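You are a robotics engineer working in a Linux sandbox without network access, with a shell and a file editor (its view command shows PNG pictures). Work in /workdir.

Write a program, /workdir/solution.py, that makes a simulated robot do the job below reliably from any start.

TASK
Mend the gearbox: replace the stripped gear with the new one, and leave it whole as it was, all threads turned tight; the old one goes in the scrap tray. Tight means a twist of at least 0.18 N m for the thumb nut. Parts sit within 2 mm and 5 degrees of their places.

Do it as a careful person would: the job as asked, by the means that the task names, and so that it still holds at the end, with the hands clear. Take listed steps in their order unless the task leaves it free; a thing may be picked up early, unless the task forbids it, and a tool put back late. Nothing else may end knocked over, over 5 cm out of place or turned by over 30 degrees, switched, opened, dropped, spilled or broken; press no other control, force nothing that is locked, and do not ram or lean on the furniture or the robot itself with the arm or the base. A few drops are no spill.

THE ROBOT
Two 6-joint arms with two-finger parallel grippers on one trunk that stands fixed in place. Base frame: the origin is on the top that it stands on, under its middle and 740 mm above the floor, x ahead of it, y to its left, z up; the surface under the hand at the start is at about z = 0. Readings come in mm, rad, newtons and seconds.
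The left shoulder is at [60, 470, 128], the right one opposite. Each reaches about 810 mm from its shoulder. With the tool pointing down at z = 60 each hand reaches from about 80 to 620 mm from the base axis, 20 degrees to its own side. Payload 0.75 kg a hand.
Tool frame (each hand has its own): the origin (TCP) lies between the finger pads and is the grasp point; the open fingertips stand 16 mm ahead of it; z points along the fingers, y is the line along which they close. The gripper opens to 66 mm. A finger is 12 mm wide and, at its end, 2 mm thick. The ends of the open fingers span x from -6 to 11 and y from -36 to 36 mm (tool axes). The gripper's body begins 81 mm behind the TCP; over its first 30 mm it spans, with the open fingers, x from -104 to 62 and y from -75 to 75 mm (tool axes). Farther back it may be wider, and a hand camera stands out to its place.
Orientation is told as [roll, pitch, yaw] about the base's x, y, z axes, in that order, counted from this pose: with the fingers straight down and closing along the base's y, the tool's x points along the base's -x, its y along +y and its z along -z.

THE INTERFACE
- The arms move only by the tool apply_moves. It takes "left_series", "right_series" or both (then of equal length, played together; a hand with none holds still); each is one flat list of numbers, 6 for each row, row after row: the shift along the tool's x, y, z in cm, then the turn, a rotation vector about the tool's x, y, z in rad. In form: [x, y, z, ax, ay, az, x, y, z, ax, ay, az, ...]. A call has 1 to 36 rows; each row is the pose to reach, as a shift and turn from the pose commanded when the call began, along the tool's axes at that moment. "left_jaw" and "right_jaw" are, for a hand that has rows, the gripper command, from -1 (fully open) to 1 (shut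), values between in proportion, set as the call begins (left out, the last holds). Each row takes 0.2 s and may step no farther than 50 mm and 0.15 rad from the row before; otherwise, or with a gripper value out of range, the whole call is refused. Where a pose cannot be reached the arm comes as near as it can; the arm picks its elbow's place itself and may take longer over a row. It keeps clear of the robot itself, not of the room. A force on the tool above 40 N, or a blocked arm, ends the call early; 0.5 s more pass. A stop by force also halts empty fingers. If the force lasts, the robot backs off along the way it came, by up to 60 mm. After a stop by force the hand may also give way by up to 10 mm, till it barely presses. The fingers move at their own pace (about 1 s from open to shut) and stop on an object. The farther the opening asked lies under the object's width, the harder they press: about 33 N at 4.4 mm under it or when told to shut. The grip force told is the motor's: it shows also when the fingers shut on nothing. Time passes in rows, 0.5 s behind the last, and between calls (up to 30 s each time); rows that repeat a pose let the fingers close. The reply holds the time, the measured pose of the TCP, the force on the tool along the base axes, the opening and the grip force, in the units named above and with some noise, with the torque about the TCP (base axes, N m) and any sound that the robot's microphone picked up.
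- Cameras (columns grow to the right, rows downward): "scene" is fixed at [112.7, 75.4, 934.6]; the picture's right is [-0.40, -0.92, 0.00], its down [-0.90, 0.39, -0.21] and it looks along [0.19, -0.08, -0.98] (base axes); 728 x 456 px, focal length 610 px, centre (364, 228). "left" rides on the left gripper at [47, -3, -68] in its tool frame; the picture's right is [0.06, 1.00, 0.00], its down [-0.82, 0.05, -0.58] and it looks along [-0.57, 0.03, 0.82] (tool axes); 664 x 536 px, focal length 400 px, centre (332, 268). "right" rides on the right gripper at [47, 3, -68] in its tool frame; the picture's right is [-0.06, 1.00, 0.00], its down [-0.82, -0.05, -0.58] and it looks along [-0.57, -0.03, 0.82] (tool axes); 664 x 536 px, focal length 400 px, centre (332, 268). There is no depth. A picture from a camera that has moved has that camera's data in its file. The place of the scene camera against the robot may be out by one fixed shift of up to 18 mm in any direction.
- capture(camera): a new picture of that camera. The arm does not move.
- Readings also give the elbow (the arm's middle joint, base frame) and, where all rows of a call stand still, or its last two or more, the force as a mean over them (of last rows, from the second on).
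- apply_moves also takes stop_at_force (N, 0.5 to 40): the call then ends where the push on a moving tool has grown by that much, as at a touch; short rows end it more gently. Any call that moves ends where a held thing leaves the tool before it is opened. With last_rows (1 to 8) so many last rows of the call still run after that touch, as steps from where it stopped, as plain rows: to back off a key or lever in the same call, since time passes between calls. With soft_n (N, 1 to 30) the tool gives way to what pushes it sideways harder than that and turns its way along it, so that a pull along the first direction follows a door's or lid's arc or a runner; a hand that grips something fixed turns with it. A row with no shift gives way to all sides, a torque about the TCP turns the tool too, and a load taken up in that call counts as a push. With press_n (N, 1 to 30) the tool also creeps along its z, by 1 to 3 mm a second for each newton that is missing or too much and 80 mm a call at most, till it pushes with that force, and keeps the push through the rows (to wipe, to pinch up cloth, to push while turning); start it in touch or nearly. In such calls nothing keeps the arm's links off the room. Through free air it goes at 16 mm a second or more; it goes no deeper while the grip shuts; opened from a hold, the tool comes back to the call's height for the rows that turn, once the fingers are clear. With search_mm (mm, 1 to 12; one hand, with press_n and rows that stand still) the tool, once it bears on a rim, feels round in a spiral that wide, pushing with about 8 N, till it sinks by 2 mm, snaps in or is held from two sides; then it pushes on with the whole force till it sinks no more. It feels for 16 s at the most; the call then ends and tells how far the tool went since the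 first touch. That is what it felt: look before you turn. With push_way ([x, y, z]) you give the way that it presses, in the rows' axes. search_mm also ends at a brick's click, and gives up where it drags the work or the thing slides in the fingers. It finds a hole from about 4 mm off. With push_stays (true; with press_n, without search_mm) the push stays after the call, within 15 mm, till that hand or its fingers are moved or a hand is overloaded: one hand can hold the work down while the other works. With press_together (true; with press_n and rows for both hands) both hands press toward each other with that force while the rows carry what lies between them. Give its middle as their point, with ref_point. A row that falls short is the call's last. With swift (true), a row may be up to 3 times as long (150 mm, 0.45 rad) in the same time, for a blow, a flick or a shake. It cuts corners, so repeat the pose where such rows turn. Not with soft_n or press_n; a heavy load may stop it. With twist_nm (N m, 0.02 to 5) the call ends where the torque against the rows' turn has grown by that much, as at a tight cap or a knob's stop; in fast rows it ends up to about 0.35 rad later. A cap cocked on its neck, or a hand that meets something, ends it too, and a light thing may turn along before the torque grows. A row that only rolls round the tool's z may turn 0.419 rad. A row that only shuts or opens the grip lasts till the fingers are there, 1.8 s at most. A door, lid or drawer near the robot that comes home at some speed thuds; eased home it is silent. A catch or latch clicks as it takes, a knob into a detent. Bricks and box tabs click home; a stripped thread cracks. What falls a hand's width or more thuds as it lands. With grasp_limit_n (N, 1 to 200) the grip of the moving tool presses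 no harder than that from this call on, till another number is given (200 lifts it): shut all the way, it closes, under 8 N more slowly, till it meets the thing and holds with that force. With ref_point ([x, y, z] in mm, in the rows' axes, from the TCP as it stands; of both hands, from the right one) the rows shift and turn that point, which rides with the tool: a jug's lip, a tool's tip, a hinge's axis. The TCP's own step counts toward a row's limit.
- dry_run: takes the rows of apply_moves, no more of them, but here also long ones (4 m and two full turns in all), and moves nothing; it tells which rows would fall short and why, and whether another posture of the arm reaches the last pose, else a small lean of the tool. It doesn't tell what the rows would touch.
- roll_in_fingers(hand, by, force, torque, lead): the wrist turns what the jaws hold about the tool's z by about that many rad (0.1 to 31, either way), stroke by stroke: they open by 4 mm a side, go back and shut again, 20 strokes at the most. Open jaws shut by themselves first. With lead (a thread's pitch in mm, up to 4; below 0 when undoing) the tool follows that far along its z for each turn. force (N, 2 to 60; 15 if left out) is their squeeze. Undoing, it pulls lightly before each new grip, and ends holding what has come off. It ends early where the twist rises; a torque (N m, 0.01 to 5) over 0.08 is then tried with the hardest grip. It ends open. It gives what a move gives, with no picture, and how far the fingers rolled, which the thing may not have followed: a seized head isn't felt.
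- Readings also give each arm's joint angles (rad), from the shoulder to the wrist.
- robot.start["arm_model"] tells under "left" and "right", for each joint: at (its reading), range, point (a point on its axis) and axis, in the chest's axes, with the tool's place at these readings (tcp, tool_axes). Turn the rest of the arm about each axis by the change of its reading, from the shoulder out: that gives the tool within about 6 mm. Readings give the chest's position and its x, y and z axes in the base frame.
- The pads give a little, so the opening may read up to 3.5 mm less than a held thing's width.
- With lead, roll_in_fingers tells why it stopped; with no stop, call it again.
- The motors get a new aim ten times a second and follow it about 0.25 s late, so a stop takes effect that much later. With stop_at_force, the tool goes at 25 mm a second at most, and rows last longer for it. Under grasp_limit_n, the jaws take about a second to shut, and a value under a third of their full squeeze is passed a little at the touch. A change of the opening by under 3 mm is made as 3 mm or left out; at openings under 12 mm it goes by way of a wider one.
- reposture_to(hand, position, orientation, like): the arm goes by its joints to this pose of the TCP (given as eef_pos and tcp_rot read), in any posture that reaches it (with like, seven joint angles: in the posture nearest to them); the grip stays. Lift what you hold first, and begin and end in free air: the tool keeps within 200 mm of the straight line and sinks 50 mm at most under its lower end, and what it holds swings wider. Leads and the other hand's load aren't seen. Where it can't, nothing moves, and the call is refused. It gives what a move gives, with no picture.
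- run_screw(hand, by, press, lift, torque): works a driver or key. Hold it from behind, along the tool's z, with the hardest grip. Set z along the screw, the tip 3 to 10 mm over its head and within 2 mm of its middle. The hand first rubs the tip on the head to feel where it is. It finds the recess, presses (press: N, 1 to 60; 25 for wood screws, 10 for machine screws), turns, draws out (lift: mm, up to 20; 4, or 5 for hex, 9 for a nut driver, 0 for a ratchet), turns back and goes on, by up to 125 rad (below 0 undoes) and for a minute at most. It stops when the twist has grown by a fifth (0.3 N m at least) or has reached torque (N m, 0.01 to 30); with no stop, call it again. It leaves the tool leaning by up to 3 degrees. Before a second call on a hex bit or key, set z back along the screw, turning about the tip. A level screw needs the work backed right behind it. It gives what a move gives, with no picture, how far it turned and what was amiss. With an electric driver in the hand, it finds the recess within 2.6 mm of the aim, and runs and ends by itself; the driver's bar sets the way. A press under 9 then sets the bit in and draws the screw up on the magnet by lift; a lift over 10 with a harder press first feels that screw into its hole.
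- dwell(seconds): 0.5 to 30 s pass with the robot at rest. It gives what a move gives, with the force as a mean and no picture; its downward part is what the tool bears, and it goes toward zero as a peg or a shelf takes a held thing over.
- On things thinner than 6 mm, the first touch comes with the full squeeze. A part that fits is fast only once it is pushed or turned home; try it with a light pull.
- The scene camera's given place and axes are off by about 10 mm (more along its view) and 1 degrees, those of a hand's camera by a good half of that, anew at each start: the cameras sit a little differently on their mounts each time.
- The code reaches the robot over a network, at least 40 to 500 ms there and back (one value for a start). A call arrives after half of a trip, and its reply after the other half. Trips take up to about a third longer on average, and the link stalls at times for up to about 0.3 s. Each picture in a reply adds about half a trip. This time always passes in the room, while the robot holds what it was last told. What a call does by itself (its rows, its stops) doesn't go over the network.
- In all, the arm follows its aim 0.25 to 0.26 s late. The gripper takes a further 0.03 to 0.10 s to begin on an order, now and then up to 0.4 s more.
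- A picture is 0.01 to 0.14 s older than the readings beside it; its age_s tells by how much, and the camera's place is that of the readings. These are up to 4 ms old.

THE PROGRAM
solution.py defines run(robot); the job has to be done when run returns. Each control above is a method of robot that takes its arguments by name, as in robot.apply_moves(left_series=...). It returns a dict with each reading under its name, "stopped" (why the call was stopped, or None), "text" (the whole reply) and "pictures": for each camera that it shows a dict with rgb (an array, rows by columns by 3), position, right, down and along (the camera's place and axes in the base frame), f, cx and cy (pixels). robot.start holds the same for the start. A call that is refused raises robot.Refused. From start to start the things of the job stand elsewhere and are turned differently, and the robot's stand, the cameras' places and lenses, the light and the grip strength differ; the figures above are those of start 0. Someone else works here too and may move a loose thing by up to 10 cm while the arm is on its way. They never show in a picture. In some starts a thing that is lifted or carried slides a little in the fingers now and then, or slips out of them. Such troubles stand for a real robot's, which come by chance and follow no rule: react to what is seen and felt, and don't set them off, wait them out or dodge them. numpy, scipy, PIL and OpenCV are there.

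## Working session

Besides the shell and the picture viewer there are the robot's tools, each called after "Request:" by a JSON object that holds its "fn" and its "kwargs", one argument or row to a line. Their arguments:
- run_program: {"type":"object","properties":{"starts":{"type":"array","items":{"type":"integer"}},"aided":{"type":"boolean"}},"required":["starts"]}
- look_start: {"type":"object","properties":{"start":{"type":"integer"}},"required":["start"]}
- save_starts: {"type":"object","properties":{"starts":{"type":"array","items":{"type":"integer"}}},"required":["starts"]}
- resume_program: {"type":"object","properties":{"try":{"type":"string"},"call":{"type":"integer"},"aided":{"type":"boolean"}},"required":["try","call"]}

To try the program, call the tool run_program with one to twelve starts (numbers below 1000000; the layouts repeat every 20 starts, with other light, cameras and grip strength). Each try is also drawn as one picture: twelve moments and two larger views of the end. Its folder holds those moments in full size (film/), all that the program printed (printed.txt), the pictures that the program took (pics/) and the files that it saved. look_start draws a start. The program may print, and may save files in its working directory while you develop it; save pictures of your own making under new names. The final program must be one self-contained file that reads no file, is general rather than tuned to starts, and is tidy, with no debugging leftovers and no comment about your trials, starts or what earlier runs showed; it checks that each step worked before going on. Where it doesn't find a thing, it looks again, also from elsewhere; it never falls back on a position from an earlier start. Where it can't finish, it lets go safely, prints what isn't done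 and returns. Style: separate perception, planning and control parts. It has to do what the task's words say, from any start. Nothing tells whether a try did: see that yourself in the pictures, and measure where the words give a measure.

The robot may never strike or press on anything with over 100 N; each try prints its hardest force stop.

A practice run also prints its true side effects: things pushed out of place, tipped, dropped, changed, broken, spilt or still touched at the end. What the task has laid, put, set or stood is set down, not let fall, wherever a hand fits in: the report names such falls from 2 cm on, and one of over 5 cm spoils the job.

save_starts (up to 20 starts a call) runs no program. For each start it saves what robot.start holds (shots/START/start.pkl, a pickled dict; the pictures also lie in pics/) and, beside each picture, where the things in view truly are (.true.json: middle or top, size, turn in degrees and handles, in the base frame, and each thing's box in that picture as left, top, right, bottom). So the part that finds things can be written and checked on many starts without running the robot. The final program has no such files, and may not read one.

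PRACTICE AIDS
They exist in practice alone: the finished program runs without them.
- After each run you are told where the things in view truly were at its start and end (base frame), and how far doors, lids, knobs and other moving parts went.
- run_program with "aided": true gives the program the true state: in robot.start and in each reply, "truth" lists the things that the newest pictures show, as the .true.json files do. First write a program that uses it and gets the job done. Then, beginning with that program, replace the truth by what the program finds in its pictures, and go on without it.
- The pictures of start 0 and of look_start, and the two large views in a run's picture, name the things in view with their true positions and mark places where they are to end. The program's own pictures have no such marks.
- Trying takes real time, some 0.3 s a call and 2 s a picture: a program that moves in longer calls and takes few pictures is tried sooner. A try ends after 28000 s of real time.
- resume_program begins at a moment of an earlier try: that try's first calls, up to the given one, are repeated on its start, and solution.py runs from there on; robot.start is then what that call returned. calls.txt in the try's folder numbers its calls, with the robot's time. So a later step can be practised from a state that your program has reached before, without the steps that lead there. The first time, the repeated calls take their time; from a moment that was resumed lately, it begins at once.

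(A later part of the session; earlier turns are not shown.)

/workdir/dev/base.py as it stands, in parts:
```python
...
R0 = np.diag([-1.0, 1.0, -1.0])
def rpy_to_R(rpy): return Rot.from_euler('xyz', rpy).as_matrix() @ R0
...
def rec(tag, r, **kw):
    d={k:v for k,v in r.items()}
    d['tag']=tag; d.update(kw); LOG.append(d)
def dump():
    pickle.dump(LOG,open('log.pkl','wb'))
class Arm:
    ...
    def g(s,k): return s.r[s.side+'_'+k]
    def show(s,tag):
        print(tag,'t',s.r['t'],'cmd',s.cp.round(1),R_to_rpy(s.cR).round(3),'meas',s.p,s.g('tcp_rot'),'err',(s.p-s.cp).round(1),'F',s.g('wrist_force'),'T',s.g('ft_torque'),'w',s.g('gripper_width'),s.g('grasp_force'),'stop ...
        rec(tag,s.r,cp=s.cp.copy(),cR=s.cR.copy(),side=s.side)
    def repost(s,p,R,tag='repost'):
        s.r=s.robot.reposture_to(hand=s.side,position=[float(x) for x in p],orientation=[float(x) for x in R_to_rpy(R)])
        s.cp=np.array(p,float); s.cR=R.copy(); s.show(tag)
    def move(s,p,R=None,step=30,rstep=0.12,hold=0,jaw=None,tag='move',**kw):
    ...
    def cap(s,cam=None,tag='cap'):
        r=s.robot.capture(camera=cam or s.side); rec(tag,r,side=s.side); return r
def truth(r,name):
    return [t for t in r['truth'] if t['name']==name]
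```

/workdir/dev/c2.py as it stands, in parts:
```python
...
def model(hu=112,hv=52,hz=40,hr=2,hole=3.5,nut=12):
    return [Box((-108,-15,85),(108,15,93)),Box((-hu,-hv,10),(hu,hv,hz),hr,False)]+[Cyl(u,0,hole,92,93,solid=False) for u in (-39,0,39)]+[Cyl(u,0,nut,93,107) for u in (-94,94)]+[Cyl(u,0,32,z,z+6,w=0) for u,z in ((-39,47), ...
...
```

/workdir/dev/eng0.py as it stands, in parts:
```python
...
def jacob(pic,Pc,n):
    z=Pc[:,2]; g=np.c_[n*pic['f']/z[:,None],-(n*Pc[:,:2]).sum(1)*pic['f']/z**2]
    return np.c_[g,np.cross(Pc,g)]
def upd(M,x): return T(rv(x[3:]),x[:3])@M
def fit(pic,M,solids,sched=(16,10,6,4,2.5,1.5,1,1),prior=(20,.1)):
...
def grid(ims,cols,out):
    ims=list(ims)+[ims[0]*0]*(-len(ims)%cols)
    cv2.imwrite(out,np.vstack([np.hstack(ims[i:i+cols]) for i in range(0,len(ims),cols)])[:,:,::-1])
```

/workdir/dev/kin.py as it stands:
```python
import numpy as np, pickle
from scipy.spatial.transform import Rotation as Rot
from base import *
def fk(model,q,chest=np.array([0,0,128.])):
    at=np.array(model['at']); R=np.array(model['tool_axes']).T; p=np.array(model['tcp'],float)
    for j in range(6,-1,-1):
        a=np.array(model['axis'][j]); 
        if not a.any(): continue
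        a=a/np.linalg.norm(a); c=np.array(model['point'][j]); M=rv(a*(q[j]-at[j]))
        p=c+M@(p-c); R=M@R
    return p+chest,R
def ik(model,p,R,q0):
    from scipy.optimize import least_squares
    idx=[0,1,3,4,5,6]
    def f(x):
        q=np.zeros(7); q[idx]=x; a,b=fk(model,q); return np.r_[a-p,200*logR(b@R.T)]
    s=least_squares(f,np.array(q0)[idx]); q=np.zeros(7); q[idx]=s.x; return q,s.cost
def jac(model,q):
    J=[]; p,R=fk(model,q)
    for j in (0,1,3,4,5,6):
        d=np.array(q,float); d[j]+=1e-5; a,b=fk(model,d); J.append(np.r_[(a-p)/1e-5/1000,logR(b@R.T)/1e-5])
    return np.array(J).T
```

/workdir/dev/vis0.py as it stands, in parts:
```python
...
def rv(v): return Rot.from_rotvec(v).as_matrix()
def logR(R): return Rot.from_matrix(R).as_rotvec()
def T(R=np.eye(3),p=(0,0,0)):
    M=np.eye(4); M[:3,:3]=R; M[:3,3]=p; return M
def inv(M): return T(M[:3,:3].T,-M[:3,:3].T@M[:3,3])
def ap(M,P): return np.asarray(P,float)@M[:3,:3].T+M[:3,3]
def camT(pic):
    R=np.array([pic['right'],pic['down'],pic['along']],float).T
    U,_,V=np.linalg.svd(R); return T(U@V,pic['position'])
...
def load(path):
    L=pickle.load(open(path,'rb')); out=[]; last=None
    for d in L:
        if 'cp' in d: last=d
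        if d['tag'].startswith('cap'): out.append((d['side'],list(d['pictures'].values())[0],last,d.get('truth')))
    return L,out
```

View /workdir/pics/m.png

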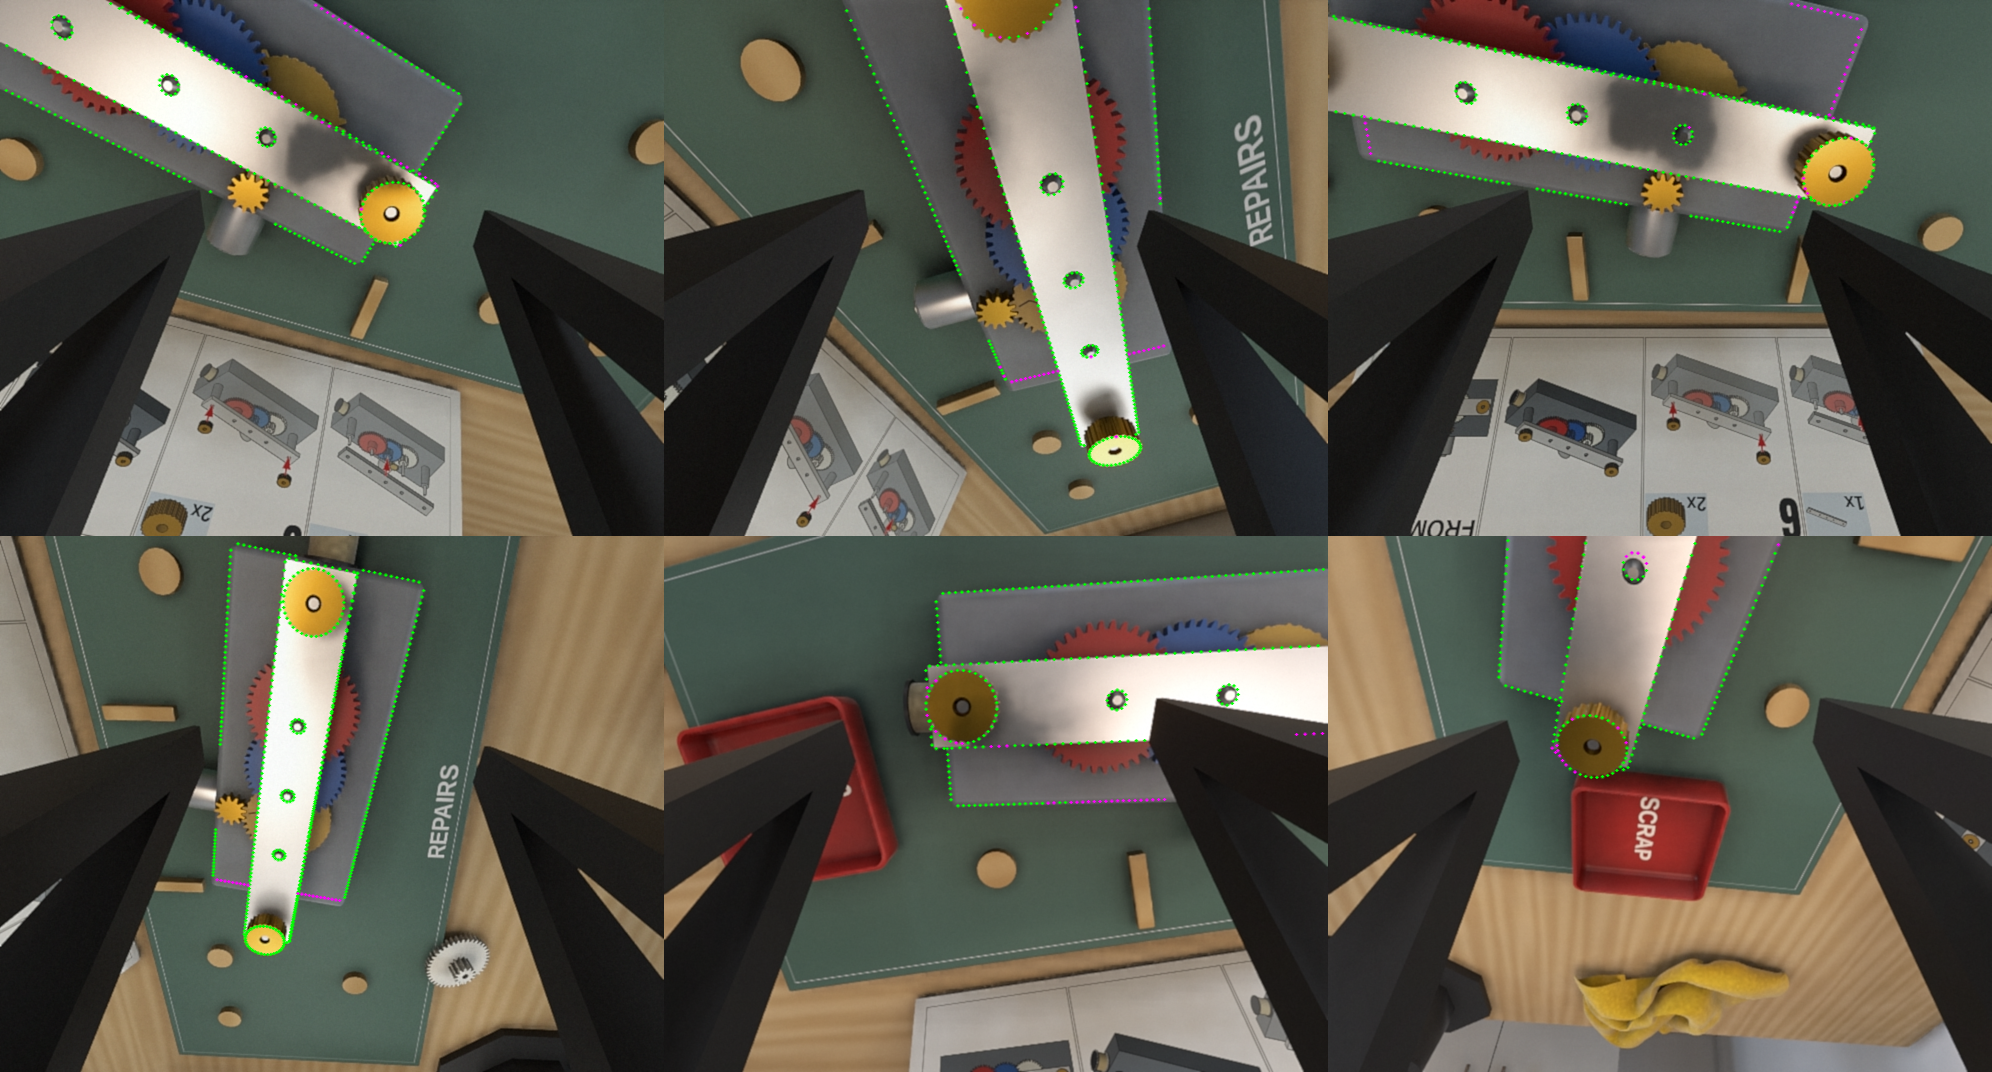

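```bash
cd /workdir; cat > dev/c3.py <<'EOF'
import sys; sys.path.insert(0,'/workdir/dev')
from c2 import *
import eng0
np.set_printoptions(suppress=True,linewidth=200,precision=3)
L,caps=load('runs/004_start0/log.pkl'); out=pickle.load(open('dev/fit0.pkl','rb'))
names=['hu','hv','hz','hr','hole','nut','f','k1','cx','cy']
x=np.array([113,52,40,2,3.5,12,0,0,0,0.]); 
Ms=[o[0] for o in out]
# displacement of sample points per parameter
def dP(P,D,K,eye,x):
    hu,hv,hz,hr=x[:4]; out=np.zeros((len(P),6,3)); h=K==1
    su=np.sign(P[:,0])*(abs(D[:,0])<.5); sv=np.sign(P[:,1])*(abs(D[:,1])<.5); top=(P[:,2]>25)*(abs(D[:,2])<.5)
    out[h,0,0]=su[h]; out[h,1,1]=sv[h]; out[h,2,2]=top[h]
    inner=np.clip(P,[-hu+hr,-hv+hr,10+hr],[hu-hr,hv-hr,hz-hr]); N=(P-inner)/hr
    sz=np.where(P[:,2]>25,1,-1)*(abs(D[:,2])<.5)
    out[h,3]=(N-np.c_[su,sv,sz])[h]
    rad=np.c_[D[:,1],-D[:,0],0*D[:,0]]
    for k in (2,3,4): out[K==k,4]=rad[K==k]
    for k in (5,6): out[K==k,5]=rad[K==k]
    return out
for it in range(8):
    A=np.diag([1,1,1,1,1,1,1e2,1e2,.1,.1])*1e-2; b=np.zeros(10); sc=[]; rs=[]
    for k,(s,pic,last,_) in enumerate(caps):
        M,i=fit(pic,Ms[k],model(*x[:6]),sched=(4,2.5,1.5,1) if it<3 else (1.5,1)); Ms[k]=M; sc.append(i['score']); out[k]=(M,i)
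        Pc=ap(M,i['P']); J=jacob(pic,Pc,i['n']); d=dP(i['P'],i['D'],i['K'],None,x)@M[:3,:3].T
        xy=Pc[:,:2]/Pc[:,2:]; rn=(xy*i['n']).sum(1)*pic['f']
        Jp=np.c_[(d*J[:,None,:3]).sum(2),rn,rn*(xy**2).sum(1),i['n']]
        w=i['w']; Hxx=(J.T*w)@J+1e-6*np.eye(6); Hxp=(J.T*w)@Jp; Ki=np.linalg.solve(Hxx,Hxp)
        Jr=Jp-J@Ki; A+=(Jr.T*w)@Jr; b+=(Jr.T*w)@i['res']; rs.append(np.sqrt((w*i['res']**2).sum()/w.sum()))
    full=np.linalg.solve(A,b); x[:6]+=np.linalg.solve(A[:6,:6],b[:6])*1.3
    print(x[:6],np.mean(sc).round(3),np.mean(rs).round(3),'full',full)
pickle.dump(out,open('dev/fit0.pkl','wb'))
EOF
python3 dev/c3.py
```

```text
[113.294  52.394  42.477   2.866   3.307  12.156] 0.748 0.685 full [ 0.492  0.465  1.902  0.87  -0.147  0.121 -0.008 -0.002  0.247 -0.374]
[113.229  52.293  44.542   3.619   3.332  12.227] 0.796 0.541 full [ 0.021 -0.095  1.263  0.508  0.017  0.061  0.002 -0.002 -0.53   3.286]
[113.118  52.056  46.078   4.485   3.345  12.246] 0.806 0.521 full [-0.049 -0.224  0.601  0.397  0.008  0.021  0.004 -0.002 -0.399  3.998]
[113.16   52.113  46.177   4.824   3.346  12.253] 0.806 0.51 full [ 0.05  -0.01  -0.521 -0.058 -0.002  0.011  0.005 -0.002 -0.495  4.094]
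[113.177  52.12   46.276   4.985   3.345  12.254] 0.806 0.51 full [ 0.028 -0.051 -0.539 -0.231 -0.003  0.006  0.005 -0.002 -0.499  4.055]
[113.181  52.123  46.28    4.991   3.346  12.257] 0.806 0.511 full [ 0.015 -0.055 -0.606 -0.34  -0.002  0.008  0.005 -0.002 -0.517  4.106]
[113.175  52.122  46.284   5.001   3.347  12.258] 0.807 0.51 full [ 0.014 -0.054 -0.594 -0.33  -0.002  0.006  0.005 -0.002 -0.507  3.992]
[113.183  52.126  46.278   5.011   3.346  12.258] 0.806 0.51 full [ 0.027 -0.049 -0.61  -0.33  -0.003  0.005  0.005 -0.002 -0.48   4.03 ]
```

```bash
cd /workdir; cat > dev/c4.py <<'EOF'
import sys; sys.path.insert(0,'/workdir/dev')
from eng0 import *
from kin import fk,ik,rpy_to_R,jac
from scipy.optimize import least_squares
np.set_printoptions(suppress=True,linewidth=200,precision=2)
L,caps=load('runs/004_start0/log.pkl'); out=pickle.load(open('dev/fit0.pkl','rb'))
m=pickle.load(open('shots/0/start.pkl','rb'))['arm_model']
idx=[0,1,3,4,5,6]
for side in ('left','right'):
    D=[]
    for (s,pic,last,_),(M,i) in zip(caps,out):
        if s!=side: continue
        p=np.array(last[s+'_eef_pos']);R=rpy_to_R(last[s+'_tcp_rot'])
        D.append([pic,last,M,i,inv(T(R,p))@camT(pic)])
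    X=T(Rot.from_matrix([d[4][:3,:3] for d in D]).mean().as_matrix(),np.mean([d[4][:3,3] for d in D],0)); print(side,X, np.std([d[4][:3,3] for d in D],0))
    for d in D:
        E=camT(d[0])@inv(X); q,_=ik(m[side],E[:3,3],E[:3,:3],d[1][side+'_joint angles']); qc,_=ik(m[side],d[1]['cp'],d[1]['cR'],q)
        J=jac(m[side],q); d+=[q,(q-qc)[idx],-J[2]]
    mid=np.mean([d[6] for d in D],0); sd=np.std([d[6] for d in D],0); print('dq mean',mid*1000,sd*1000)
    def pred(x,d,mode):
        q=d[5].copy(); q[idx]+=x[:6]
        if 'g' in mode: q[idx]+=x[15:21]*d[7]*3
        if 'b' in mode: q[idx]+=x[21:27]*(d[6]-mid)/sd
        p,R=fk(m[side],q); G=T(rv([0,0,np.radians(-100)+x[14]]),[312+x[12]*100,48+x[13]*100,0])
        if 'B' in mode: G=T(rv(x[27:30]),x[30:33]*100)@G
        C=T(R,p)@X@T(rv(x[9:12]),x[6:9]*100)
        return inv(C)@G
    def err(x,d,mode):
        E=d[2]@inv(pred(x,d,mode)); return np.r_[E[:3,3],logR(E[:3,:3])]
    for mode in ('','g','b','gb','gbB'):
        def f(x):
            r=[]
            for d in D:
                S=np.linalg.inv(d[3]['H'])+np.diag([.2**2]*3+[.001**2]*3); r.append(np.linalg.cholesky(np.linalg.inv(S)).T@err(x,d,mode))
            pr=np.r_[[.05]*6,[.05]*3,[.02]*3,.004,.004,.005,[.05]*6,[.02]*6,[.02]*3,[.05]*3]
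            return np.r_[np.concatenate(r),x/pr]
        s=least_squares(f,np.zeros(33),loss='soft_l1'); x=s.x
        e=np.array([err(x,d,mode) for d in D]); e[:,:3]+=np.cross(e[:,3:],[0,0,110]); e[:,3:]=np.degrees(e[:,3:])
        print(mode.ljust(4),'cost',round(s.cost,1),'rms',np.sqrt((e**2).mean(0)),'off',np.degrees(x[:6]),'cam',x[6:9]*100,np.degrees(x[9:12]),'G',x[12:14]*100,np.degrees(x[14]).round(2),'\n      g',np.degrees(x[15:21]),'b',np.degrees(x[21:27]),'B',np.degrees(x[27:30]),x[30:]*100)
EOF
python3 dev/c4.py
```

```text
left [[  0.06  -0.82  -0.57  47.58]
 [  1.     0.05   0.04  -3.83]
 [ -0.    -0.58   0.82 -68.38]
 [  0.     0.     0.     1.  ]] [0.7  0.54 0.2 ]
dq mean [ 0.71 19.51  8.37 -1.6   0.88  1.3 ] [ 5.66 12.65 10.78  3.2   5.9   7.33]
     cost 88.5 rms [0.43 0.31 0.38 0.14 0.19 0.16] off [-1.28 -0.21 -0.04  2.72  0.89  1.44] cam [-2.18 -0.66 -0.55] [ 0.28  0.02 -0.13] G [ 0.17 -1.2 ] 0.71 
      g [0. 0. 0. 0. 0. 0.] b [0. 0. 0. 0. 0. 0.] B [0. 0. 0.] [0. 0. 0.]
g    cost 84.6 rms [0.42 0.3  0.34 0.12 0.19 0.15] off [-1.33 -0.52  0.56  2.72  1.    1.53] cam [-2.15 -1.33  0.36] [ 0.3   0.01 -0.15] G [ 0.08 -0.32] 0.86 
      g [-0.    0.08 -0.57  1.17  0.79  0.01] b [0. 0. 0. 0. 0. 0.] B [0. 0. 0.] [0. 0. 0.]
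b    cost 70.2 rms [0.37 0.29 0.36 0.13 0.14 0.12] off [-1.28 -0.34  0.03  2.63  0.98  1.53] cam [-2.18 -0.99  0.08] [ 0.35 -0.01 -0.17] G [ 0.14 -0.65] 0.83 
      g [-0. -0.  0.  0. -0.  0.] b [0.01 0.02 0.04 0.06 0.04 0.12] B [0. 0. 0.] [0. 0. 0.]
gb   cost 67.7 rms [0.38 0.28 0.31 0.13 0.14 0.12] off [-1.3  -0.5   0.7   2.64  1.02  1.56] cam [-2.12 -1.17  0.32] [ 0.35 -0.02 -0.19] G [ 0.08 -0.33] 0.88 
      g [ 0.    0.08 -0.73  0.45  0.77 -0.01] b [0.   0.02 0.04 0.05 0.04 0.13] B [0. 0. 0.] [0. 0. 0.]
gbB  cost 62.1 rms [0.39 0.27 0.29 0.12 0.15 0.12] off [-0.82 -0.12  0.04  2.47  0.92  1.41] cam [-2.13 -1.41  0.54] [ 0.33 -0.02 -0.16] G [-0.01 -0.02] 0.07 
      g [ 0.   -0.09 -0.33  0.33  0.76 -0.01] b [0.01 0.03 0.05 0.05 0.04 0.13] B [-0.1  -0.32  0.18] [-1.16 -4.66 -1.6 ]
right [[ -0.06  -0.82  -0.57  46.95]
 [  1.    -0.05  -0.03   3.36]
 [ -0.    -0.58   0.82 -69.24]
 [  0.     0.     0.     1.  ]] [0.49 0.35 0.22]
dq mean [-0.65 24.2   6.44 -0.15  0.61 -0.71] [ 4.17 12.9   8.88  3.26  5.28  6.15]
     cost 111.4 rms [0.64 0.44 0.49 0.28 0.56 0.39] off [-0.03  0.83 -0.82 -1.87  2.53  4.67] cam [0.07 4.13 6.93] [ 0.47 -0.43  0.19] G [-0.3  -2.24] -0.33 
      g [0. 0. 0. 0. 0. 0.] b [0. 0. 0. 0. 0. 0.] B [0. 0. 0.] [0. 0. 0.]
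g    cost 108.7 rms [0.62 0.44 0.47 0.27 0.56 0.39] off [-0.03  1.02 -1.66 -1.88  2.62  4.67] cam [0.08 3.8  7.42] [ 0.5  -0.42  0.19] G [-0.3  -2.29] -0.33 
      g [-0.   -0.14  0.86  0.29  0.25 -0.02] b [0. 0. 0. 0. 0. 0.] B [0. 0. 0.] [0. 0. 0.]
b    cost 92.7 rms [0.59 0.41 0.48 0.27 0.58 0.35] off [-0.02  0.75 -0.79 -1.87  2.54  4.71] cam [0.08 3.88 7.41] [ 0.49 -0.42  0.2 ] G [-0.31 -2.34] -0.41 
      g [-0.  0. -0.  0. -0.  0.] b [0.01 0.03 0.04 0.07 0.03 0.13] B [0. 0. 0.] [0. 0. 0.]
gb   cost 91.4 rms [0.57 0.41 0.45 0.28 0.58 0.35] off [-0.    0.93 -1.31 -1.89  2.54  4.67] cam [0.09 4.04 7.21] [ 0.5  -0.42  0.2 ] G [-0.3  -1.94] -0.35 
      g [-0.   -0.06  0.49 -0.24  0.14 -0.01] b [0.01 0.02 0.04 0.07 0.02 0.13] B [0. 0. 0.] [0. 0. 0.]
gbB  cost 83.0 rms [0.57 0.4  0.41 0.27 0.57 0.35] off [ 0.01  0.45 -1.17 -1.77  2.46  4.72] cam [0.04 3.23 8.39] [ 0.51 -0.4   0.21] G [-0.01  0.01] -0.04 
      g [-0.   -0.06  0.49  0.19  0.32 -0.01] b [0.01 0.02 0.04 0.07 0.02 0.12] B [ 0.46 -0.12 -0.35] [-0.9   0.91  1.48]
```

```bash
cd /workdir
sed -i "s/^        print(tag,'t'/        if VERBOSE: print(tag,'t'/; s/^LOG=\[\]/LOG=[]; VERBOSE=False/" dev/base.py
cat > dev/e4.py <<'EOF'
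def run(robot):
    L=Arm(robot,'left'); Rr=Arm(robot,'right')
    rng=np.random.default_rng(2)
    bar=truth(robot.start,'bridge bar')[0]; c=np.array(bar['centre']); a=np.radians(bar['yaw']); u=np.array([np.cos(a),np.sin(a),0])
    rec('start',robot.start)
    for A,B,sg in ((L,Rr,1),(Rr,L,-1)):
        B.repost([260,-sg*380,280],R0)
        A.repost([200,sg*200,200],R0)
        A.move([130,sg*200,90],rv([0,0,-sg*1.3])@R0)
        for j in (-1,-.66,-.33,0,.33,.66,1):
            A.move(A.cp,hold=6,jaw=j); A.cap(tag='fing')
        A.move([200,sg*150,220],R0,jaw=-1)
        A.move([c[0]-20,sg*80,220],R0)
        for k in range(22):
            for tr in range(1000):
                yaw=rng.uniform(-1.8,1.8)
                tilt=rng.uniform(-0.3,0.6)
                roll=rng.uniform(-0.5,0.5)
                R=rv([0,0,yaw])@rv([roll,tilt,0])@R0
                aim=c+u*rng.uniform(-50,50); aim[2]=60
                cam=aim-(R@np.array([-.4,0,.9]))*rng.uniform(200,280)
                p=cam-R@np.array([47,0,-68])
                w=p-200*R[:,2]
                if np.linalg.norm(w-[60,sg*470,128])<585 and p[2]>160 and w[0]<420 and w[0]>180 and cam[0]<430 and w[1]*sg>-60: break
            A.move(p,R,hold=3); A.cap()
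        A.move([c[0]-20,sg*120,240],R0)
    dump()
EOF
cat dev/base.py dev/e4.py > solution.py
```

```text
(no output)
```

Request:
{"fn": "run_program", "kwargs": {
  "starts": [0,13],
  "aided": true
}}

```text
start 0: the program ran to its end; ended at 209 s after 128 calls; force stops 0; side effects: none; picture: runs/005_start0/film.png
truly, at the start (base frame, mm): gearbox housing middle [326.0, 35.0, 58.0], turned -100.0 degrees; new gear middle [167.0, 261.0, 16.0], turned -119.0 degrees; blue gear middle [312.0, 48.0, 65.0], turned -100.0 degrees; red gear middle [305.0, 10.0, 73.0], turned -100.0 degrees; bridge bar middle [312.0, 48.0, 89.0], turned -100.0 degrees; thumb nut middle [328.0, 141.0, 100.0], turned -100.0 degrees; thumb nut middle [296.0, -45.0, 100.0], turned -100.0 degrees; stripped gear middle [318.0, 86.0, 57.0], turned -100.0 degrees; scrap top [324.0, -168.0, 14.0], turned -90.0 degrees; scrap tray middle [324.0, -168.0, 23.0], turned -90.0 degrees; repair board middle [325.0, 100.0, 9.0], turned -90.0 degrees; gearbox leaflet middle [581.0, 70.0, 133.0], turned -89.0 degrees; duster middle [374.0, -421.0, 16.0], its own corners [[296.0, -471.0, 1.0], [269.0, -395.0, 10.0], [463.0, -411.0, 1.0], [377.0, -510.0, 4.0]], 30% lying open
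truly, at the end (base frame, mm): gearbox housing middle [326.0, 35.0, 58.0], turned -100.0 degrees; new gear middle [167.0, 261.0, 16.0], turned -119.0 degrees; blue gear middle [312.0, 48.0, 65.0], turned -100.0 degrees; red gear middle [305.0, 10.0, 73.0], turned -100.0 degrees; bridge bar middle [312.0, 48.0, 89.0], turned -100.0 degrees; thumb nut middle [328.0, 141.0, 100.0], turned -100.0 degrees; thumb nut middle [296.0, -45.0, 100.0], turned -100.0 degrees; stripped gear middle [318.0, 86.0, 57.0], turned -100.0 degrees; scrap top [324.0, -168.0, 14.0], turned -90.0 degrees; scrap tray middle [324.0, -168.0, 23.0], turned -90.0 degrees; repair board middle [325.0, 100.0, 9.0], turned -90.0 degrees; orange club t-shirt middle [350.0, 613.0, 39.0], its own corners (two of the hem, then the upper outer ends) [[355.0, 694.0, 6.0], [373.0, 618.0, 5.0], [252.0, 597.0, 5.0], [423.0, 674.0, 7.0]], the middle of its top edge [298.0, 521.0, 6.0], 17% lying open; laundry tub middle [340.0, 622.0, 45.0], turned 180.0 degrees; duster middle [374.0, -421.0, 16.0], its own corners [[296.0, -471.0, 1.0], [269.0, -395.0, 10.0], [463.0, -411.0, 1.0], [377.0, -510.0, 4.0]], 30% lying open; gearbox leaflet middle [581.0, 70.0, 133.0], turned -89.0 degrees

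start 13: the program ran to its end; ended at 200 s after 128 calls; force stops 0; side effects: none; picture: runs/005_start13/film.png
truly, at the start (base frame, mm): gearbox housing middle [303.0, 25.0, 58.0], turned -91.0 degrees; new gear middle [284.0, 361.0, 20.0], turned 14.0 degrees; blue gear middle [286.0, 35.0, 65.0], turned -91.0 degrees; red gear middle [286.0, -4.0, 73.0], turned -91.0 degrees; bridge bar middle [286.0, 35.0, 89.0], turned -91.0 degrees; thumb nut middle [287.0, 129.0, 100.0], turned -91.0 degrees; thumb nut middle [285.0, -59.0, 100.0], turned -91.0 degrees; stripped gear middle [287.0, 74.0, 57.0], turned -91.0 degrees; scrap top [331.0, -174.0, 14.0], turned -87.0 degrees; repair board middle [316.0, 94.0, 9.0], turned -87.0 degrees; scrap tray middle [331.0, -174.0, 23.0], turned -87.0 degrees; gearbox leaflet middle [606.0, 87.0, 133.0], turned -93.0 degrees; duster middle [374.0, -421.0, 16.0], its own corners [[296.0, -471.0, 1.0], [269.0, -395.0, 10.0], [463.0, -411.0, 1.0], [377.0, -510.0, 4.0]], 30% lying open
truly, at the end (base frame, mm): gearbox housing middle [303.0, 25.0, 58.0], turned -91.0 degrees; new gear middle [284.0, 361.0, 20.0], turned 14.0 degrees; blue gear middle [286.0, 35.0, 65.0], turned -120.0 degrees; red gear middle [286.0, -4.0, 73.0], turned -91.0 degrees; bridge bar middle [286.0, 35.0, 89.0], turned -91.0 degrees; thumb nut middle [287.0, 129.0, 100.0], turned -91.0 degrees; thumb nut middle [285.0, -59.0, 100.0], turned -91.0 degrees; stripped gear middle [287.0, 74.0, 57.0], turned -91.0 degrees; scrap top [331.0, -174.0, 14.0], turned -87.0 degrees; scrap tray middle [331.0, -174.0, 23.0], turned -87.0 degrees; orange club t-shirt middle [350.0, 613.0, 39.0], its own corners (two of the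 hem, then the upper outer ends) [[355.0, 694.0, 6.0], [373.0, 618.0, 5.0], [252.0, 597.0, 5.0], [423.0, 674.0, 7.0]], the middle of its top edge [298.0, 521.0, 6.0], 17% lying open; laundry tub middle [340.0, 622.0, 45.0], turned 180.0 degrees; repair board middle [316.0, 94.0, 9.0], turned -87.0 degrees; duster middle [374.0, -421.0, 16.0], its own corners [[296.0, -471.0, 1.0], [269.0, -395.0, 10.0], [463.0, -411.0, 1.0], [377.0, -510.0, 4.0]], 30% lying open
```

```bash
cd /workdir; cat > dev/f1.py <<'EOF'
import sys; sys.path.insert(0,'/workdir/dev')
from eng0 import *
L=pickle.load(open('runs/005_start0/log.pkl','rb'))
ims=[]
for k,d in enumerate(L):
    if d['tag']=='fing':
        s=d['side']; im=(255*(d['pictures'][s]['rgb']/255.)**.6).astype(np.uint8); print(s,L[k-1][s+'_gripper_width'],end='; '); ims.append(im)
grid([ims[k] for k in (0,3,5,6,7,11)],3,'pics/m.png')
EOF
python3 dev/f1.py
```

```text
left 65.9; left 55.1; left 44.0; left 32.9; left 21.8; left 11.1; left 0.0; right 65.9; right 55.1; right 44.0; right 32.9; right 21.8; right 11.1; right 0.0; 
```

View /workdir/pics/m.png

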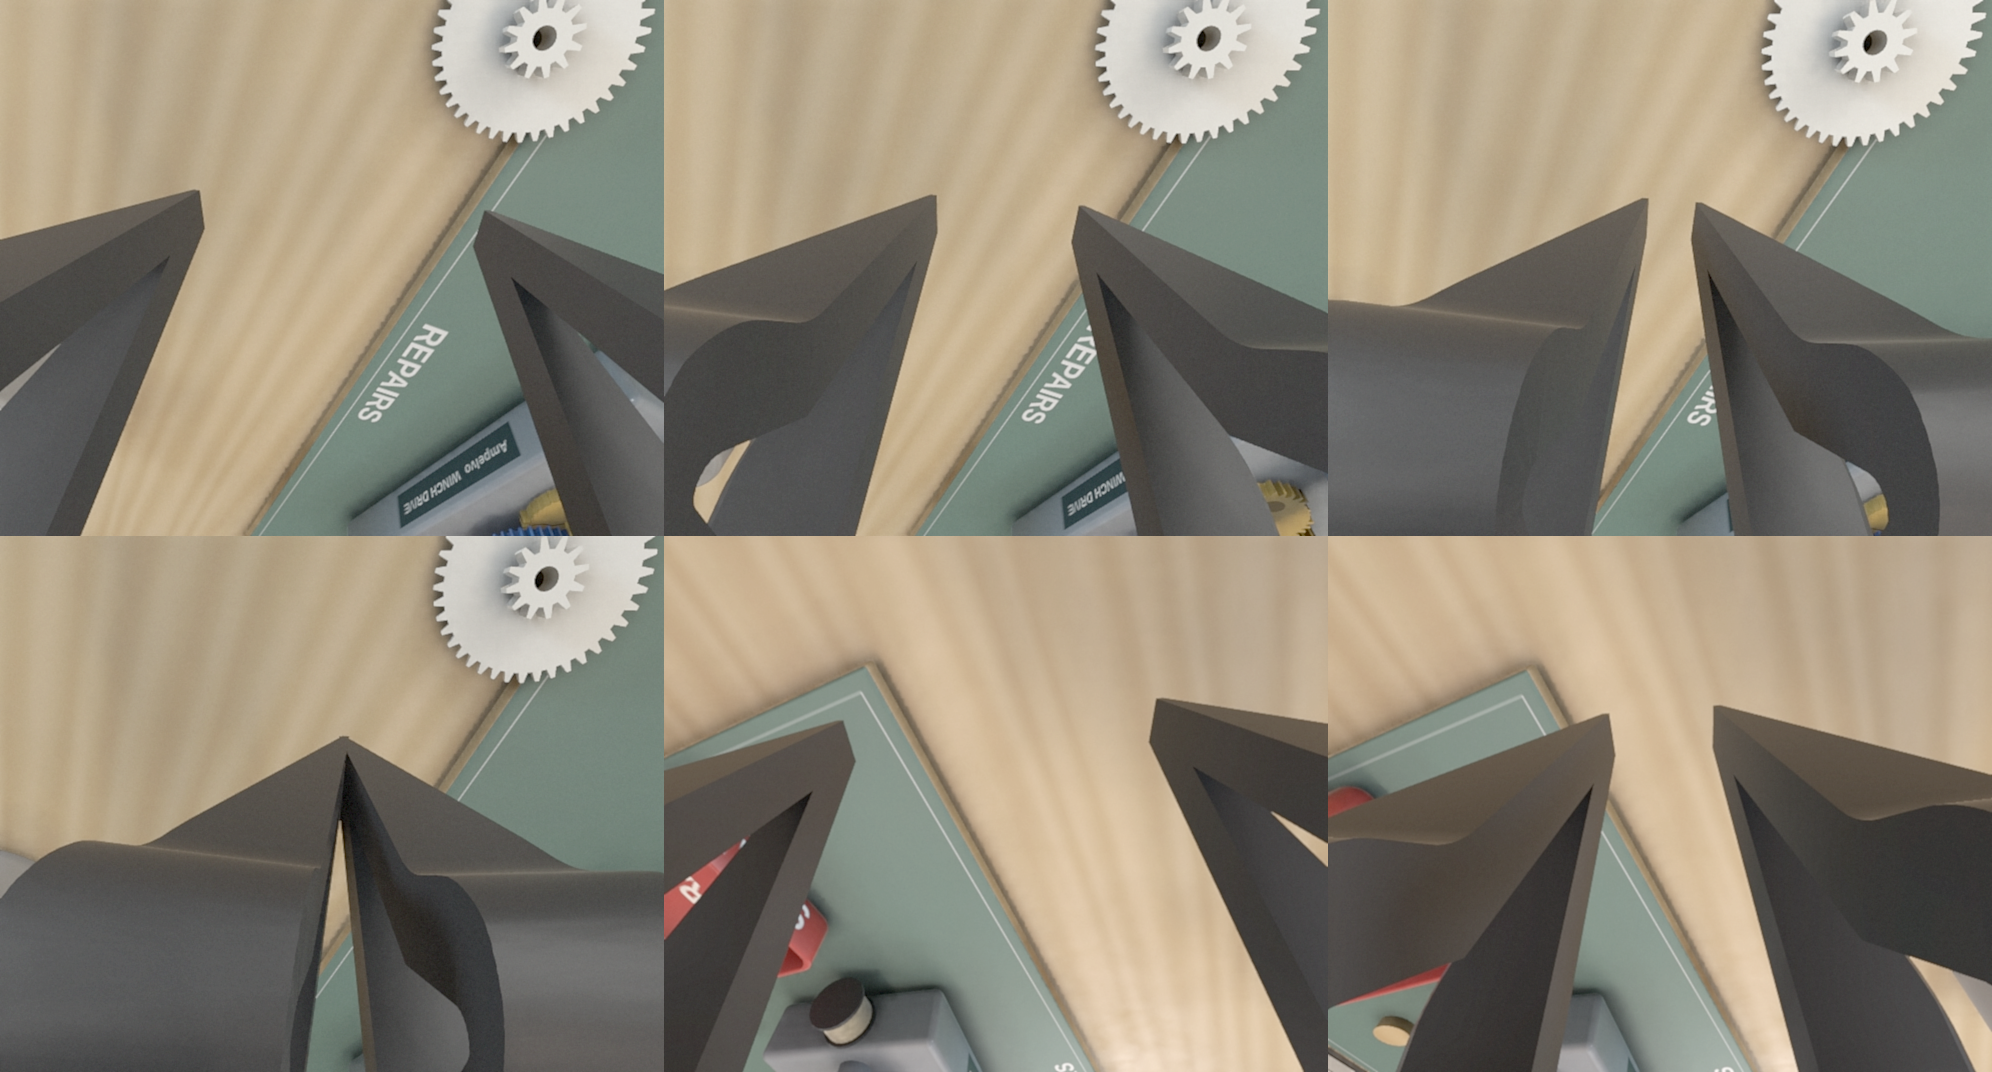

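```bash
cd /workdir; cat > dev/c5.py <<'EOF'
import sys; sys.path.insert(0,'/workdir/dev')
from c2 import *
from kin import fk,ik,rpy_to_R,jac
from scipy.optimize import least_squares
np.set_printoptions(suppress=True,linewidth=200,precision=2)
S=model(113.2,52.1,46,4.8,3.35,12.25); idx=[0,1,3,4,5,6]; res={}
for st,(gx,gy,ga) in ((0,(312,48,-100)),(13,(286,35,-91))):
    L,caps=load(f'runs/005_start{st}/log.pkl'); m=L[0]['arm_model']
    G=T(rv([0,0,np.radians(ga)]),[gx,gy,0]); out=[]
    for k,(s,pic,last,_) in enumerate(caps):
        M0=inv(camT(pic))@G; best=None
        for dx in (-.08,0,.08):
            for dy in (-.08,0,.08):
                M,info=fit(pic,upd(M0,np.r_[0,0,0,dx,dy,0]),S)
                if best is None or info['score']>best[1]['score']: best=M,info
        out.append(best)
    print(np.array([o[1]['score'] for o in out]))
    DD={};XX={}
    for side in ('left','right'):
        D=[]
        for (s,pic,last,_),(M,i) in zip(caps,out):
            if s!=side or i['score']<.65: continue
            D.append([pic,last,M,i,inv(T(rpy_to_R(last[s+'_tcp_rot']),last[s+'_eef_pos']))@camT(pic)])
        X=T(Rot.from_matrix([d[4][:3,:3] for d in D]).mean().as_matrix(),np.mean([d[4][:3,3] for d in D],0)); print(side,X[:3].round(4).tolist(), np.std([d[4][:3,3] for d in D],0))
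        for d in D:
            E=camT(d[0])@inv(X); q,_=ik(m[side],E[:3,3],E[:3,:3],d[1][side+'_joint angles']); qc,_=ik(m[side],d[1]['cp'],d[1]['cR'],q)
            d+=[q,(q-qc)[idx],-jac(m[side],q)[2]]
        DD[side]=D; XX[side]=X
    def err(x,g,d,side):
        q=d[5].copy(); q[idx]+=x[:6]+x[12:18]*np.clip((d[6]-[0,.021,.008,0,0,0])/[.005,.013,.01,.003,.005,.007],-1,1)+x[18:24]*d[7]*3
        p,R=fk(m[side],q); GG=T(rv([0,0,np.radians(ga)+g[2]]),[gx+g[0]*100,gy+g[1]*100,0])
        E=d[2]@inv(inv(T(R,p)@XX[side]@T(rv(x[9:12]),x[6:9]*100))@GG); return np.r_[E[:3,3],logR(E[:3,:3])]
    def f(y):
        r=[]
        for k,side in enumerate(DD):
            x=y[k*24:k*24+24]
            for d in DD[side]:
                Sg=np.linalg.inv(d[3]['H'])+np.diag([.2**2]*3+[.001**2]*3); r.append(np.linalg.cholesky(np.linalg.inv(Sg)).T@err(x,y[48:],d,side))
            r.append(x/np.r_[[.05]*6,[.05]*3,[.01]*3,[.003]*6,[.02]*6])
        return np.r_[np.concatenate(r),y[48:]/[.004,.004,.005]]
    y=least_squares(f,np.zeros(51),loss='soft_l1').x
    for k,side in enumerate(DD):
        x=y[k*24:k*24+24]; e=np.array([err(x,y[48:],d,side) for d in DD[side]]); e[:,:3]+=np.cross(e[:,3:],[0,0,110]); e[:,3:]=np.degrees(e[:,3:])
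        print(st,side,'rms',np.sqrt((e**2).mean(0)),'off',np.degrees(x[:6]),'cam',x[6:9]*100,np.degrees(x[9:12]),'\n   b',np.degrees(x[12:18]),'g',np.degrees(x[18:24]),'G',y[48:50]*100,np.degrees(y[50]).round(2))
        res[st,side]=XX[side]@T(rv(x[9:12]),x[6:9]*100)
pickle.dump(res,open('dev/mounts.pkl','wb'))
EOF
python3 dev/c5.py
```

```text
[0.83 0.83 0.83 0.83 0.82 0.82 0.83 0.84 0.85 0.85 0.84 0.85 0.82 0.83 0.83 0.8  0.81 0.81 0.8  0.84 0.83 0.82 0.79 0.83 0.82 0.78 0.79 0.83 0.82 0.79 0.83 0.8  0.83 0.83 0.8  0.81 0.83 0.84 0.8
 0.83 0.83 0.84 0.83 0.81]
left [[0.0602, -0.8169, -0.5736, 47.0], [0.9982, 0.0493, 0.0345, -2.6412], [0.0001, -0.5747, 0.8184, -68.4196]] [1.09 0.81 0.36]
right [[-0.059, -0.8164, -0.5745, 46.9754], [0.9983, -0.0484, -0.0338, 3.2661], [-0.0002, -0.5755, 0.8178, -69.0047]] [0.74 0.38 0.22]
0 left rms [0.56 0.54 0.44 0.2  0.28 0.12] off [-0.71 -0.87 -0.4   2.56  1.26  1.31] cam [-2.15 -1.6   0.5 ] [ 0.33 -0.01 -0.04] 
   b [0.02 0.03 0.01 0.04 0.03 0.01] g [0.   0.44 0.08 0.71 0.62 0.  ] G [-3.9  -3.05] -0.04
0 right rms [0.3  0.33 0.3  0.23 0.11 0.06] off [ 0.22 -0.15  0.24 -1.79  2.3   4.85] cam [-0.25  3.11  9.46] [ 0.62 -0.26 -0.04] 
   b [ 0.   -0.02 -0.01 -0.01  0.01  0.02] g [ 0.    0.11 -0.24  1.02  0.73  0.  ] G [-3.9  -3.05] -0.04
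[0.83 0.8  0.84 0.83 0.83 0.85 0.83 0.83 0.84 0.81 0.85 0.83 0.84 0.84 0.83 0.83 0.83 0.83 0.83 0.75 0.79 0.72 0.83 0.83 0.83 0.82 0.85 0.85 0.85 0.84 0.81 0.8  0.85 0.85 0.85 0.85 0.83 0.84 0.83
 0.83 0.84 0.83 0.85 0.83]
left [[0.0607, -0.8166, -0.5739, 47.1186], [0.9982, 0.0496, 0.0349, -2.8908], [0.0, -0.575, 0.8181, -68.2917]] [1.34 0.98 0.24]
right [[-0.0585, -0.8163, -0.5747, 47.621], [0.9983, -0.0478, -0.0338, 3.031], [0.0002, -0.5757, 0.8177, -69.1581]] [0.48 0.75 0.2 ]
13 left rms [0.21 0.31 0.39 0.17 0.12 0.05] off [ 0.1  -0.01 -0.15 -0.64  1.07  2.16] cam [-0.39  0.13  3.49] [-0.48 -0.04 -0.11] 
   b [ 0.01  0.01 -0.    0.    0.02  0.03] g [-0.    0.08 -0.21  0.72  0.64  0.  ] G [ 0.58 -0.01] 0.57
13 right rms [0.46 0.42 0.65 0.29 0.18 0.09] off [ 0.49 -0.12 -0.12 -1.25 -0.98 -0.57] cam [-3.14  1.82 -1.67] [ 0.19 -0.08 -0.05] 
   b [ 0.    0.02  0.02 -0.01  0.03 -0.01] g [0.   0.13 0.49 0.25 0.47 0.  ] G [ 0.58 -0.01] 0.57
```

```bash
cd /workdir; cat > dev/c6.py <<'EOF'
import sys; sys.path.insert(0,'/workdir/dev')
from eng0 import *
from kin import *
np.set_printoptions(suppress=True,linewidth=200,precision=2)
L=pickle.load(open('runs/005_start0/log.pkl','rb'))
n=0
for k,d in enumerate(L):
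    if d['tag'] in('cap','fing') and d['side']=='left':
        s='left'; last=L[k-1]; pic=d['pictures'][s]
        X=inv(T(rpy_to_R(last[s+'_tcp_rot']),last[s+'_eef_pos']))@camT(pic)
        print(d['tag'],X[:3,3],np.degrees(logR(X[:3,:3])),last['t'],pic['age_s'],np.round(last[s+'_tcp_rot'],2),np.array(last[s+'_eef_pos'])-last['cp'],last['stopped'])
        n+=1
        if n>20: break
EOF
python3 dev/c6.py
```

```text
fing [ 45.51  -3.3  -68.29] [-28.09 -26.34  83.62] 7.8 0.095 [ 0.    0.01 -1.3 ] [ 0.2  1.5 -1.9] None
fing [ 45.5   -3.37 -68.38] [-28.1  -26.32  83.66] 10.0 0.105 [ 0.    0.01 -1.3 ] [ 0.4  1.3 -2.2] None
fing [ 45.68  -3.4  -68.38] [-28.11 -26.28  83.58] 12.3 0.081 [ 0.    0.01 -1.3 ] [ 0.5  1.5 -2.8] None
fing [ 45.82  -3.27 -68.4 ] [-28.1  -26.41  83.55] 14.5 0.081 [ 0.    0.01 -1.3 ] [ 0.5  1.7 -3. ] None
fing [ 45.82  -3.3  -68.43] [-28.13 -26.22  83.63] 16.7 0.081 [-0.    0.01 -1.3 ] [-0.4  2.  -2.9] None
fing [ 45.92  -3.16 -68.35] [-28.13 -26.36  83.58] 19.0 0.104 [-0.    0.01 -1.3 ] [-0.4  2.1 -3. ] None
fing [ 45.82  -3.18 -68.35] [-28.13 -26.33  83.6 ] 21.2 0.081 [-0.    0.01 -1.3 ] [-0.3  2.2 -3.1] None
cap [ 46.08  -3.73 -68.63] [-28.09 -26.35  83.67] 28.1 0.107 [ 0.32  0.   -0.85] [  2.36  -0.6  -12.42] None
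cap [ 47.26  -3.89 -68.45] [-28.14 -26.45  83.57] 31.4 0.099 [-0.04 -0.16  0.22] [ 1.74  3.41 -7.85] None
cap [ 48.48  -3.03 -68.08] [-28.06 -26.55  83.54] 35.0 0.1 [0.21 0.1  1.53] [-2.36  1.42 -8.84] None
cap [ 46.19  -4.02 -68.29] [-28.12 -26.36  83.64] 39.8 0.104 [-0.27  0.2  -0.6 ] [  0.06  -1.82 -14.68] None
cap [ 48.07  -2.58 -68.19] [-27.99 -26.45  83.57] 44.9 0.085 [0.28 0.21 1.74] [  1.08   3.67 -10.19] None
cap [ 46.08  -3.68 -68.15] [-28.1  -26.34  83.65] 51.1 0.09 [ 0.1  -0.11 -1.18] [  2.     1.98 -11.18] None
cap [ 45.63  -2.9  -68.51] [-28.12 -26.38  83.64] 53.3 0.1 [ 0.41 -0.01 -1.64] [  0.45   5.56 -10.13] None
cap [ 48.29  -1.99 -68.3 ] [-28.02 -26.52  83.64] 58.6 0.081 [-0.13  0.17  2.08] [ -8.89   2.51 -14.31] None
cap [ 47.95  -2.16 -68.38] [-27.99 -26.5   83.57] 59.4 0.079 [-0.14  0.18  2.08] [-37.97 -86.39  11.23] None
cap [ 47.96  -1.9  -68.54] [-28.01 -26.46  83.59] 60.2 0.086 [-0.13  0.18  2.08] [ 45.12  -4.96 -46.96] None
cap [ 48.1   -1.92 -68.53] [-28.05 -26.46  83.64] 61.1 0.084 [-0.14  0.18  2.08] [-25.12 -57.44 -39.45] None
cap [ 48.37  -2.05 -68.17] [-28.1  -26.5   83.57] 61.9 0.092 [-0.13  0.19  2.08] [ -0.67 -57.9  -15.22] None
cap [ 45.5   -3.07 -68.95] [-28.04 -26.29  83.63] 67.5 0.087 [ 0.41  0.32 -1.46] [-88.39  89.34 -42.48] None
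cap [ 46.46  -2.31 -68.82] [-28.05 -26.4   83.58] 70.4 0.098 [ 0.    0.54 -2.4 ] [-38.79  -5.51 -25.18] None
```

```bash
cd /workdir; python3 - <<'EOF'
s=open('dev/c5.py').read()
s=s.replace("E=camT(d[0])@inv(X); q,_","E=T(rpy_to_R(d[1][side+'_tcp_rot']),d[1][side+'_eef_pos']); E[:3,:3]=(camT(d[0])@inv(X))[:3,:3]; q,_")
s=s.replace("np.clip((d[6]-[0,.021,.008,0,0,0])/[.005,.013,.01,.003,.005,.007],-1,1)","np.clip((d[6]-[0,.021,.008,0,0,0])/[.005,.013,.01,.003,.005,.007],-1,1)*(abs(d[6]).max()<.06)")
s=s.replace("p,R=fk(m[side],q); GG","p,R=fk(m[side],q); p=p+x[24:27]*100; GG").replace("k*24:k*24+24","k*27:k*27+27").replace("[.02]*6])","[.02]*6,[.03]*3])").replace("y[48:]","y[54:]").replace("np.zeros(51)","np.zeros(57)").replace("'G',y[48:50]*100,np.degrees(y[50]).round(2)","'base',x[24:]*100,'G',y[54:56]*100,np.degrees(y[56]).round(2)").replace("    print(np.array([o[1]['score'] for o in out]))\n","").replace("; print(side,X[:3].round(4).tolist(), np.std([d[4][:3,3] for d in D],0))","")
open('dev/c5.py','w').write(s)
EOF
python3 dev/c5.py
```

```text
0 left rms [0.49 0.56 0.54 0.2  0.27 0.1 ] off [-0.57 -0.49 -0.62  2.57  1.03  1.53] cam [-2.39 -1.57  0.41] [ 0.34 -0.04 -0.06] 
   b [-0.    0.11  0.   -0.01  0.05  0.03] g [-0.    0.34  0.3   0.61  0.4   0.  ] base [4.23 3.09 1.75] G [-0.09 -0.05] 0.05
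0 right rms [0.2  0.27 0.29 0.18 0.09 0.06] off [ 0.53  0.38 -0.21 -1.81  2.02  5.06] cam [-0.69  1.3  12.01] [ 0.62 -0.23 -0.02] 
   b [ 0.01  0.    0.01  0.   -0.01  0.  ] g [-0.   -0.03  0.12  1.37  1.05  0.  ] base [5.81 0.81 5.47] G [-0.09 -0.05] 0.05
13 left rms [0.21 0.35 0.48 0.18 0.13 0.04] off [ 0.12  0.33 -0.38 -0.64  1.03  2.07] cam [-0.3  -0.1   4.01] [-0.48 -0.02 -0.09] 
   b [ 0.02  0.03  0.01 -0.01  0.01  0.02] g [-0.   -0.01 -0.16  0.75  0.81  0.  ] base [ 0.43 -0.33  1.44] G [ 0.03 -0.02] 0.45
13 right rms [0.41 0.42 0.61 0.28 0.16 0.08] off [ 0.21  0.07 -0.25 -1.2  -1.09 -0.74] cam [-3.3   1.25  0.14] [ 0.21 -0.09 -0.06] 
   b [ 0.02  0.01  0.03  0.01  0.03 -0.  ] g [-0.    0.07  0.67  0.66  0.44 -0.  ] base [-3.43  1.3   3.18] G [ 0.03 -0.02] 0.45
```

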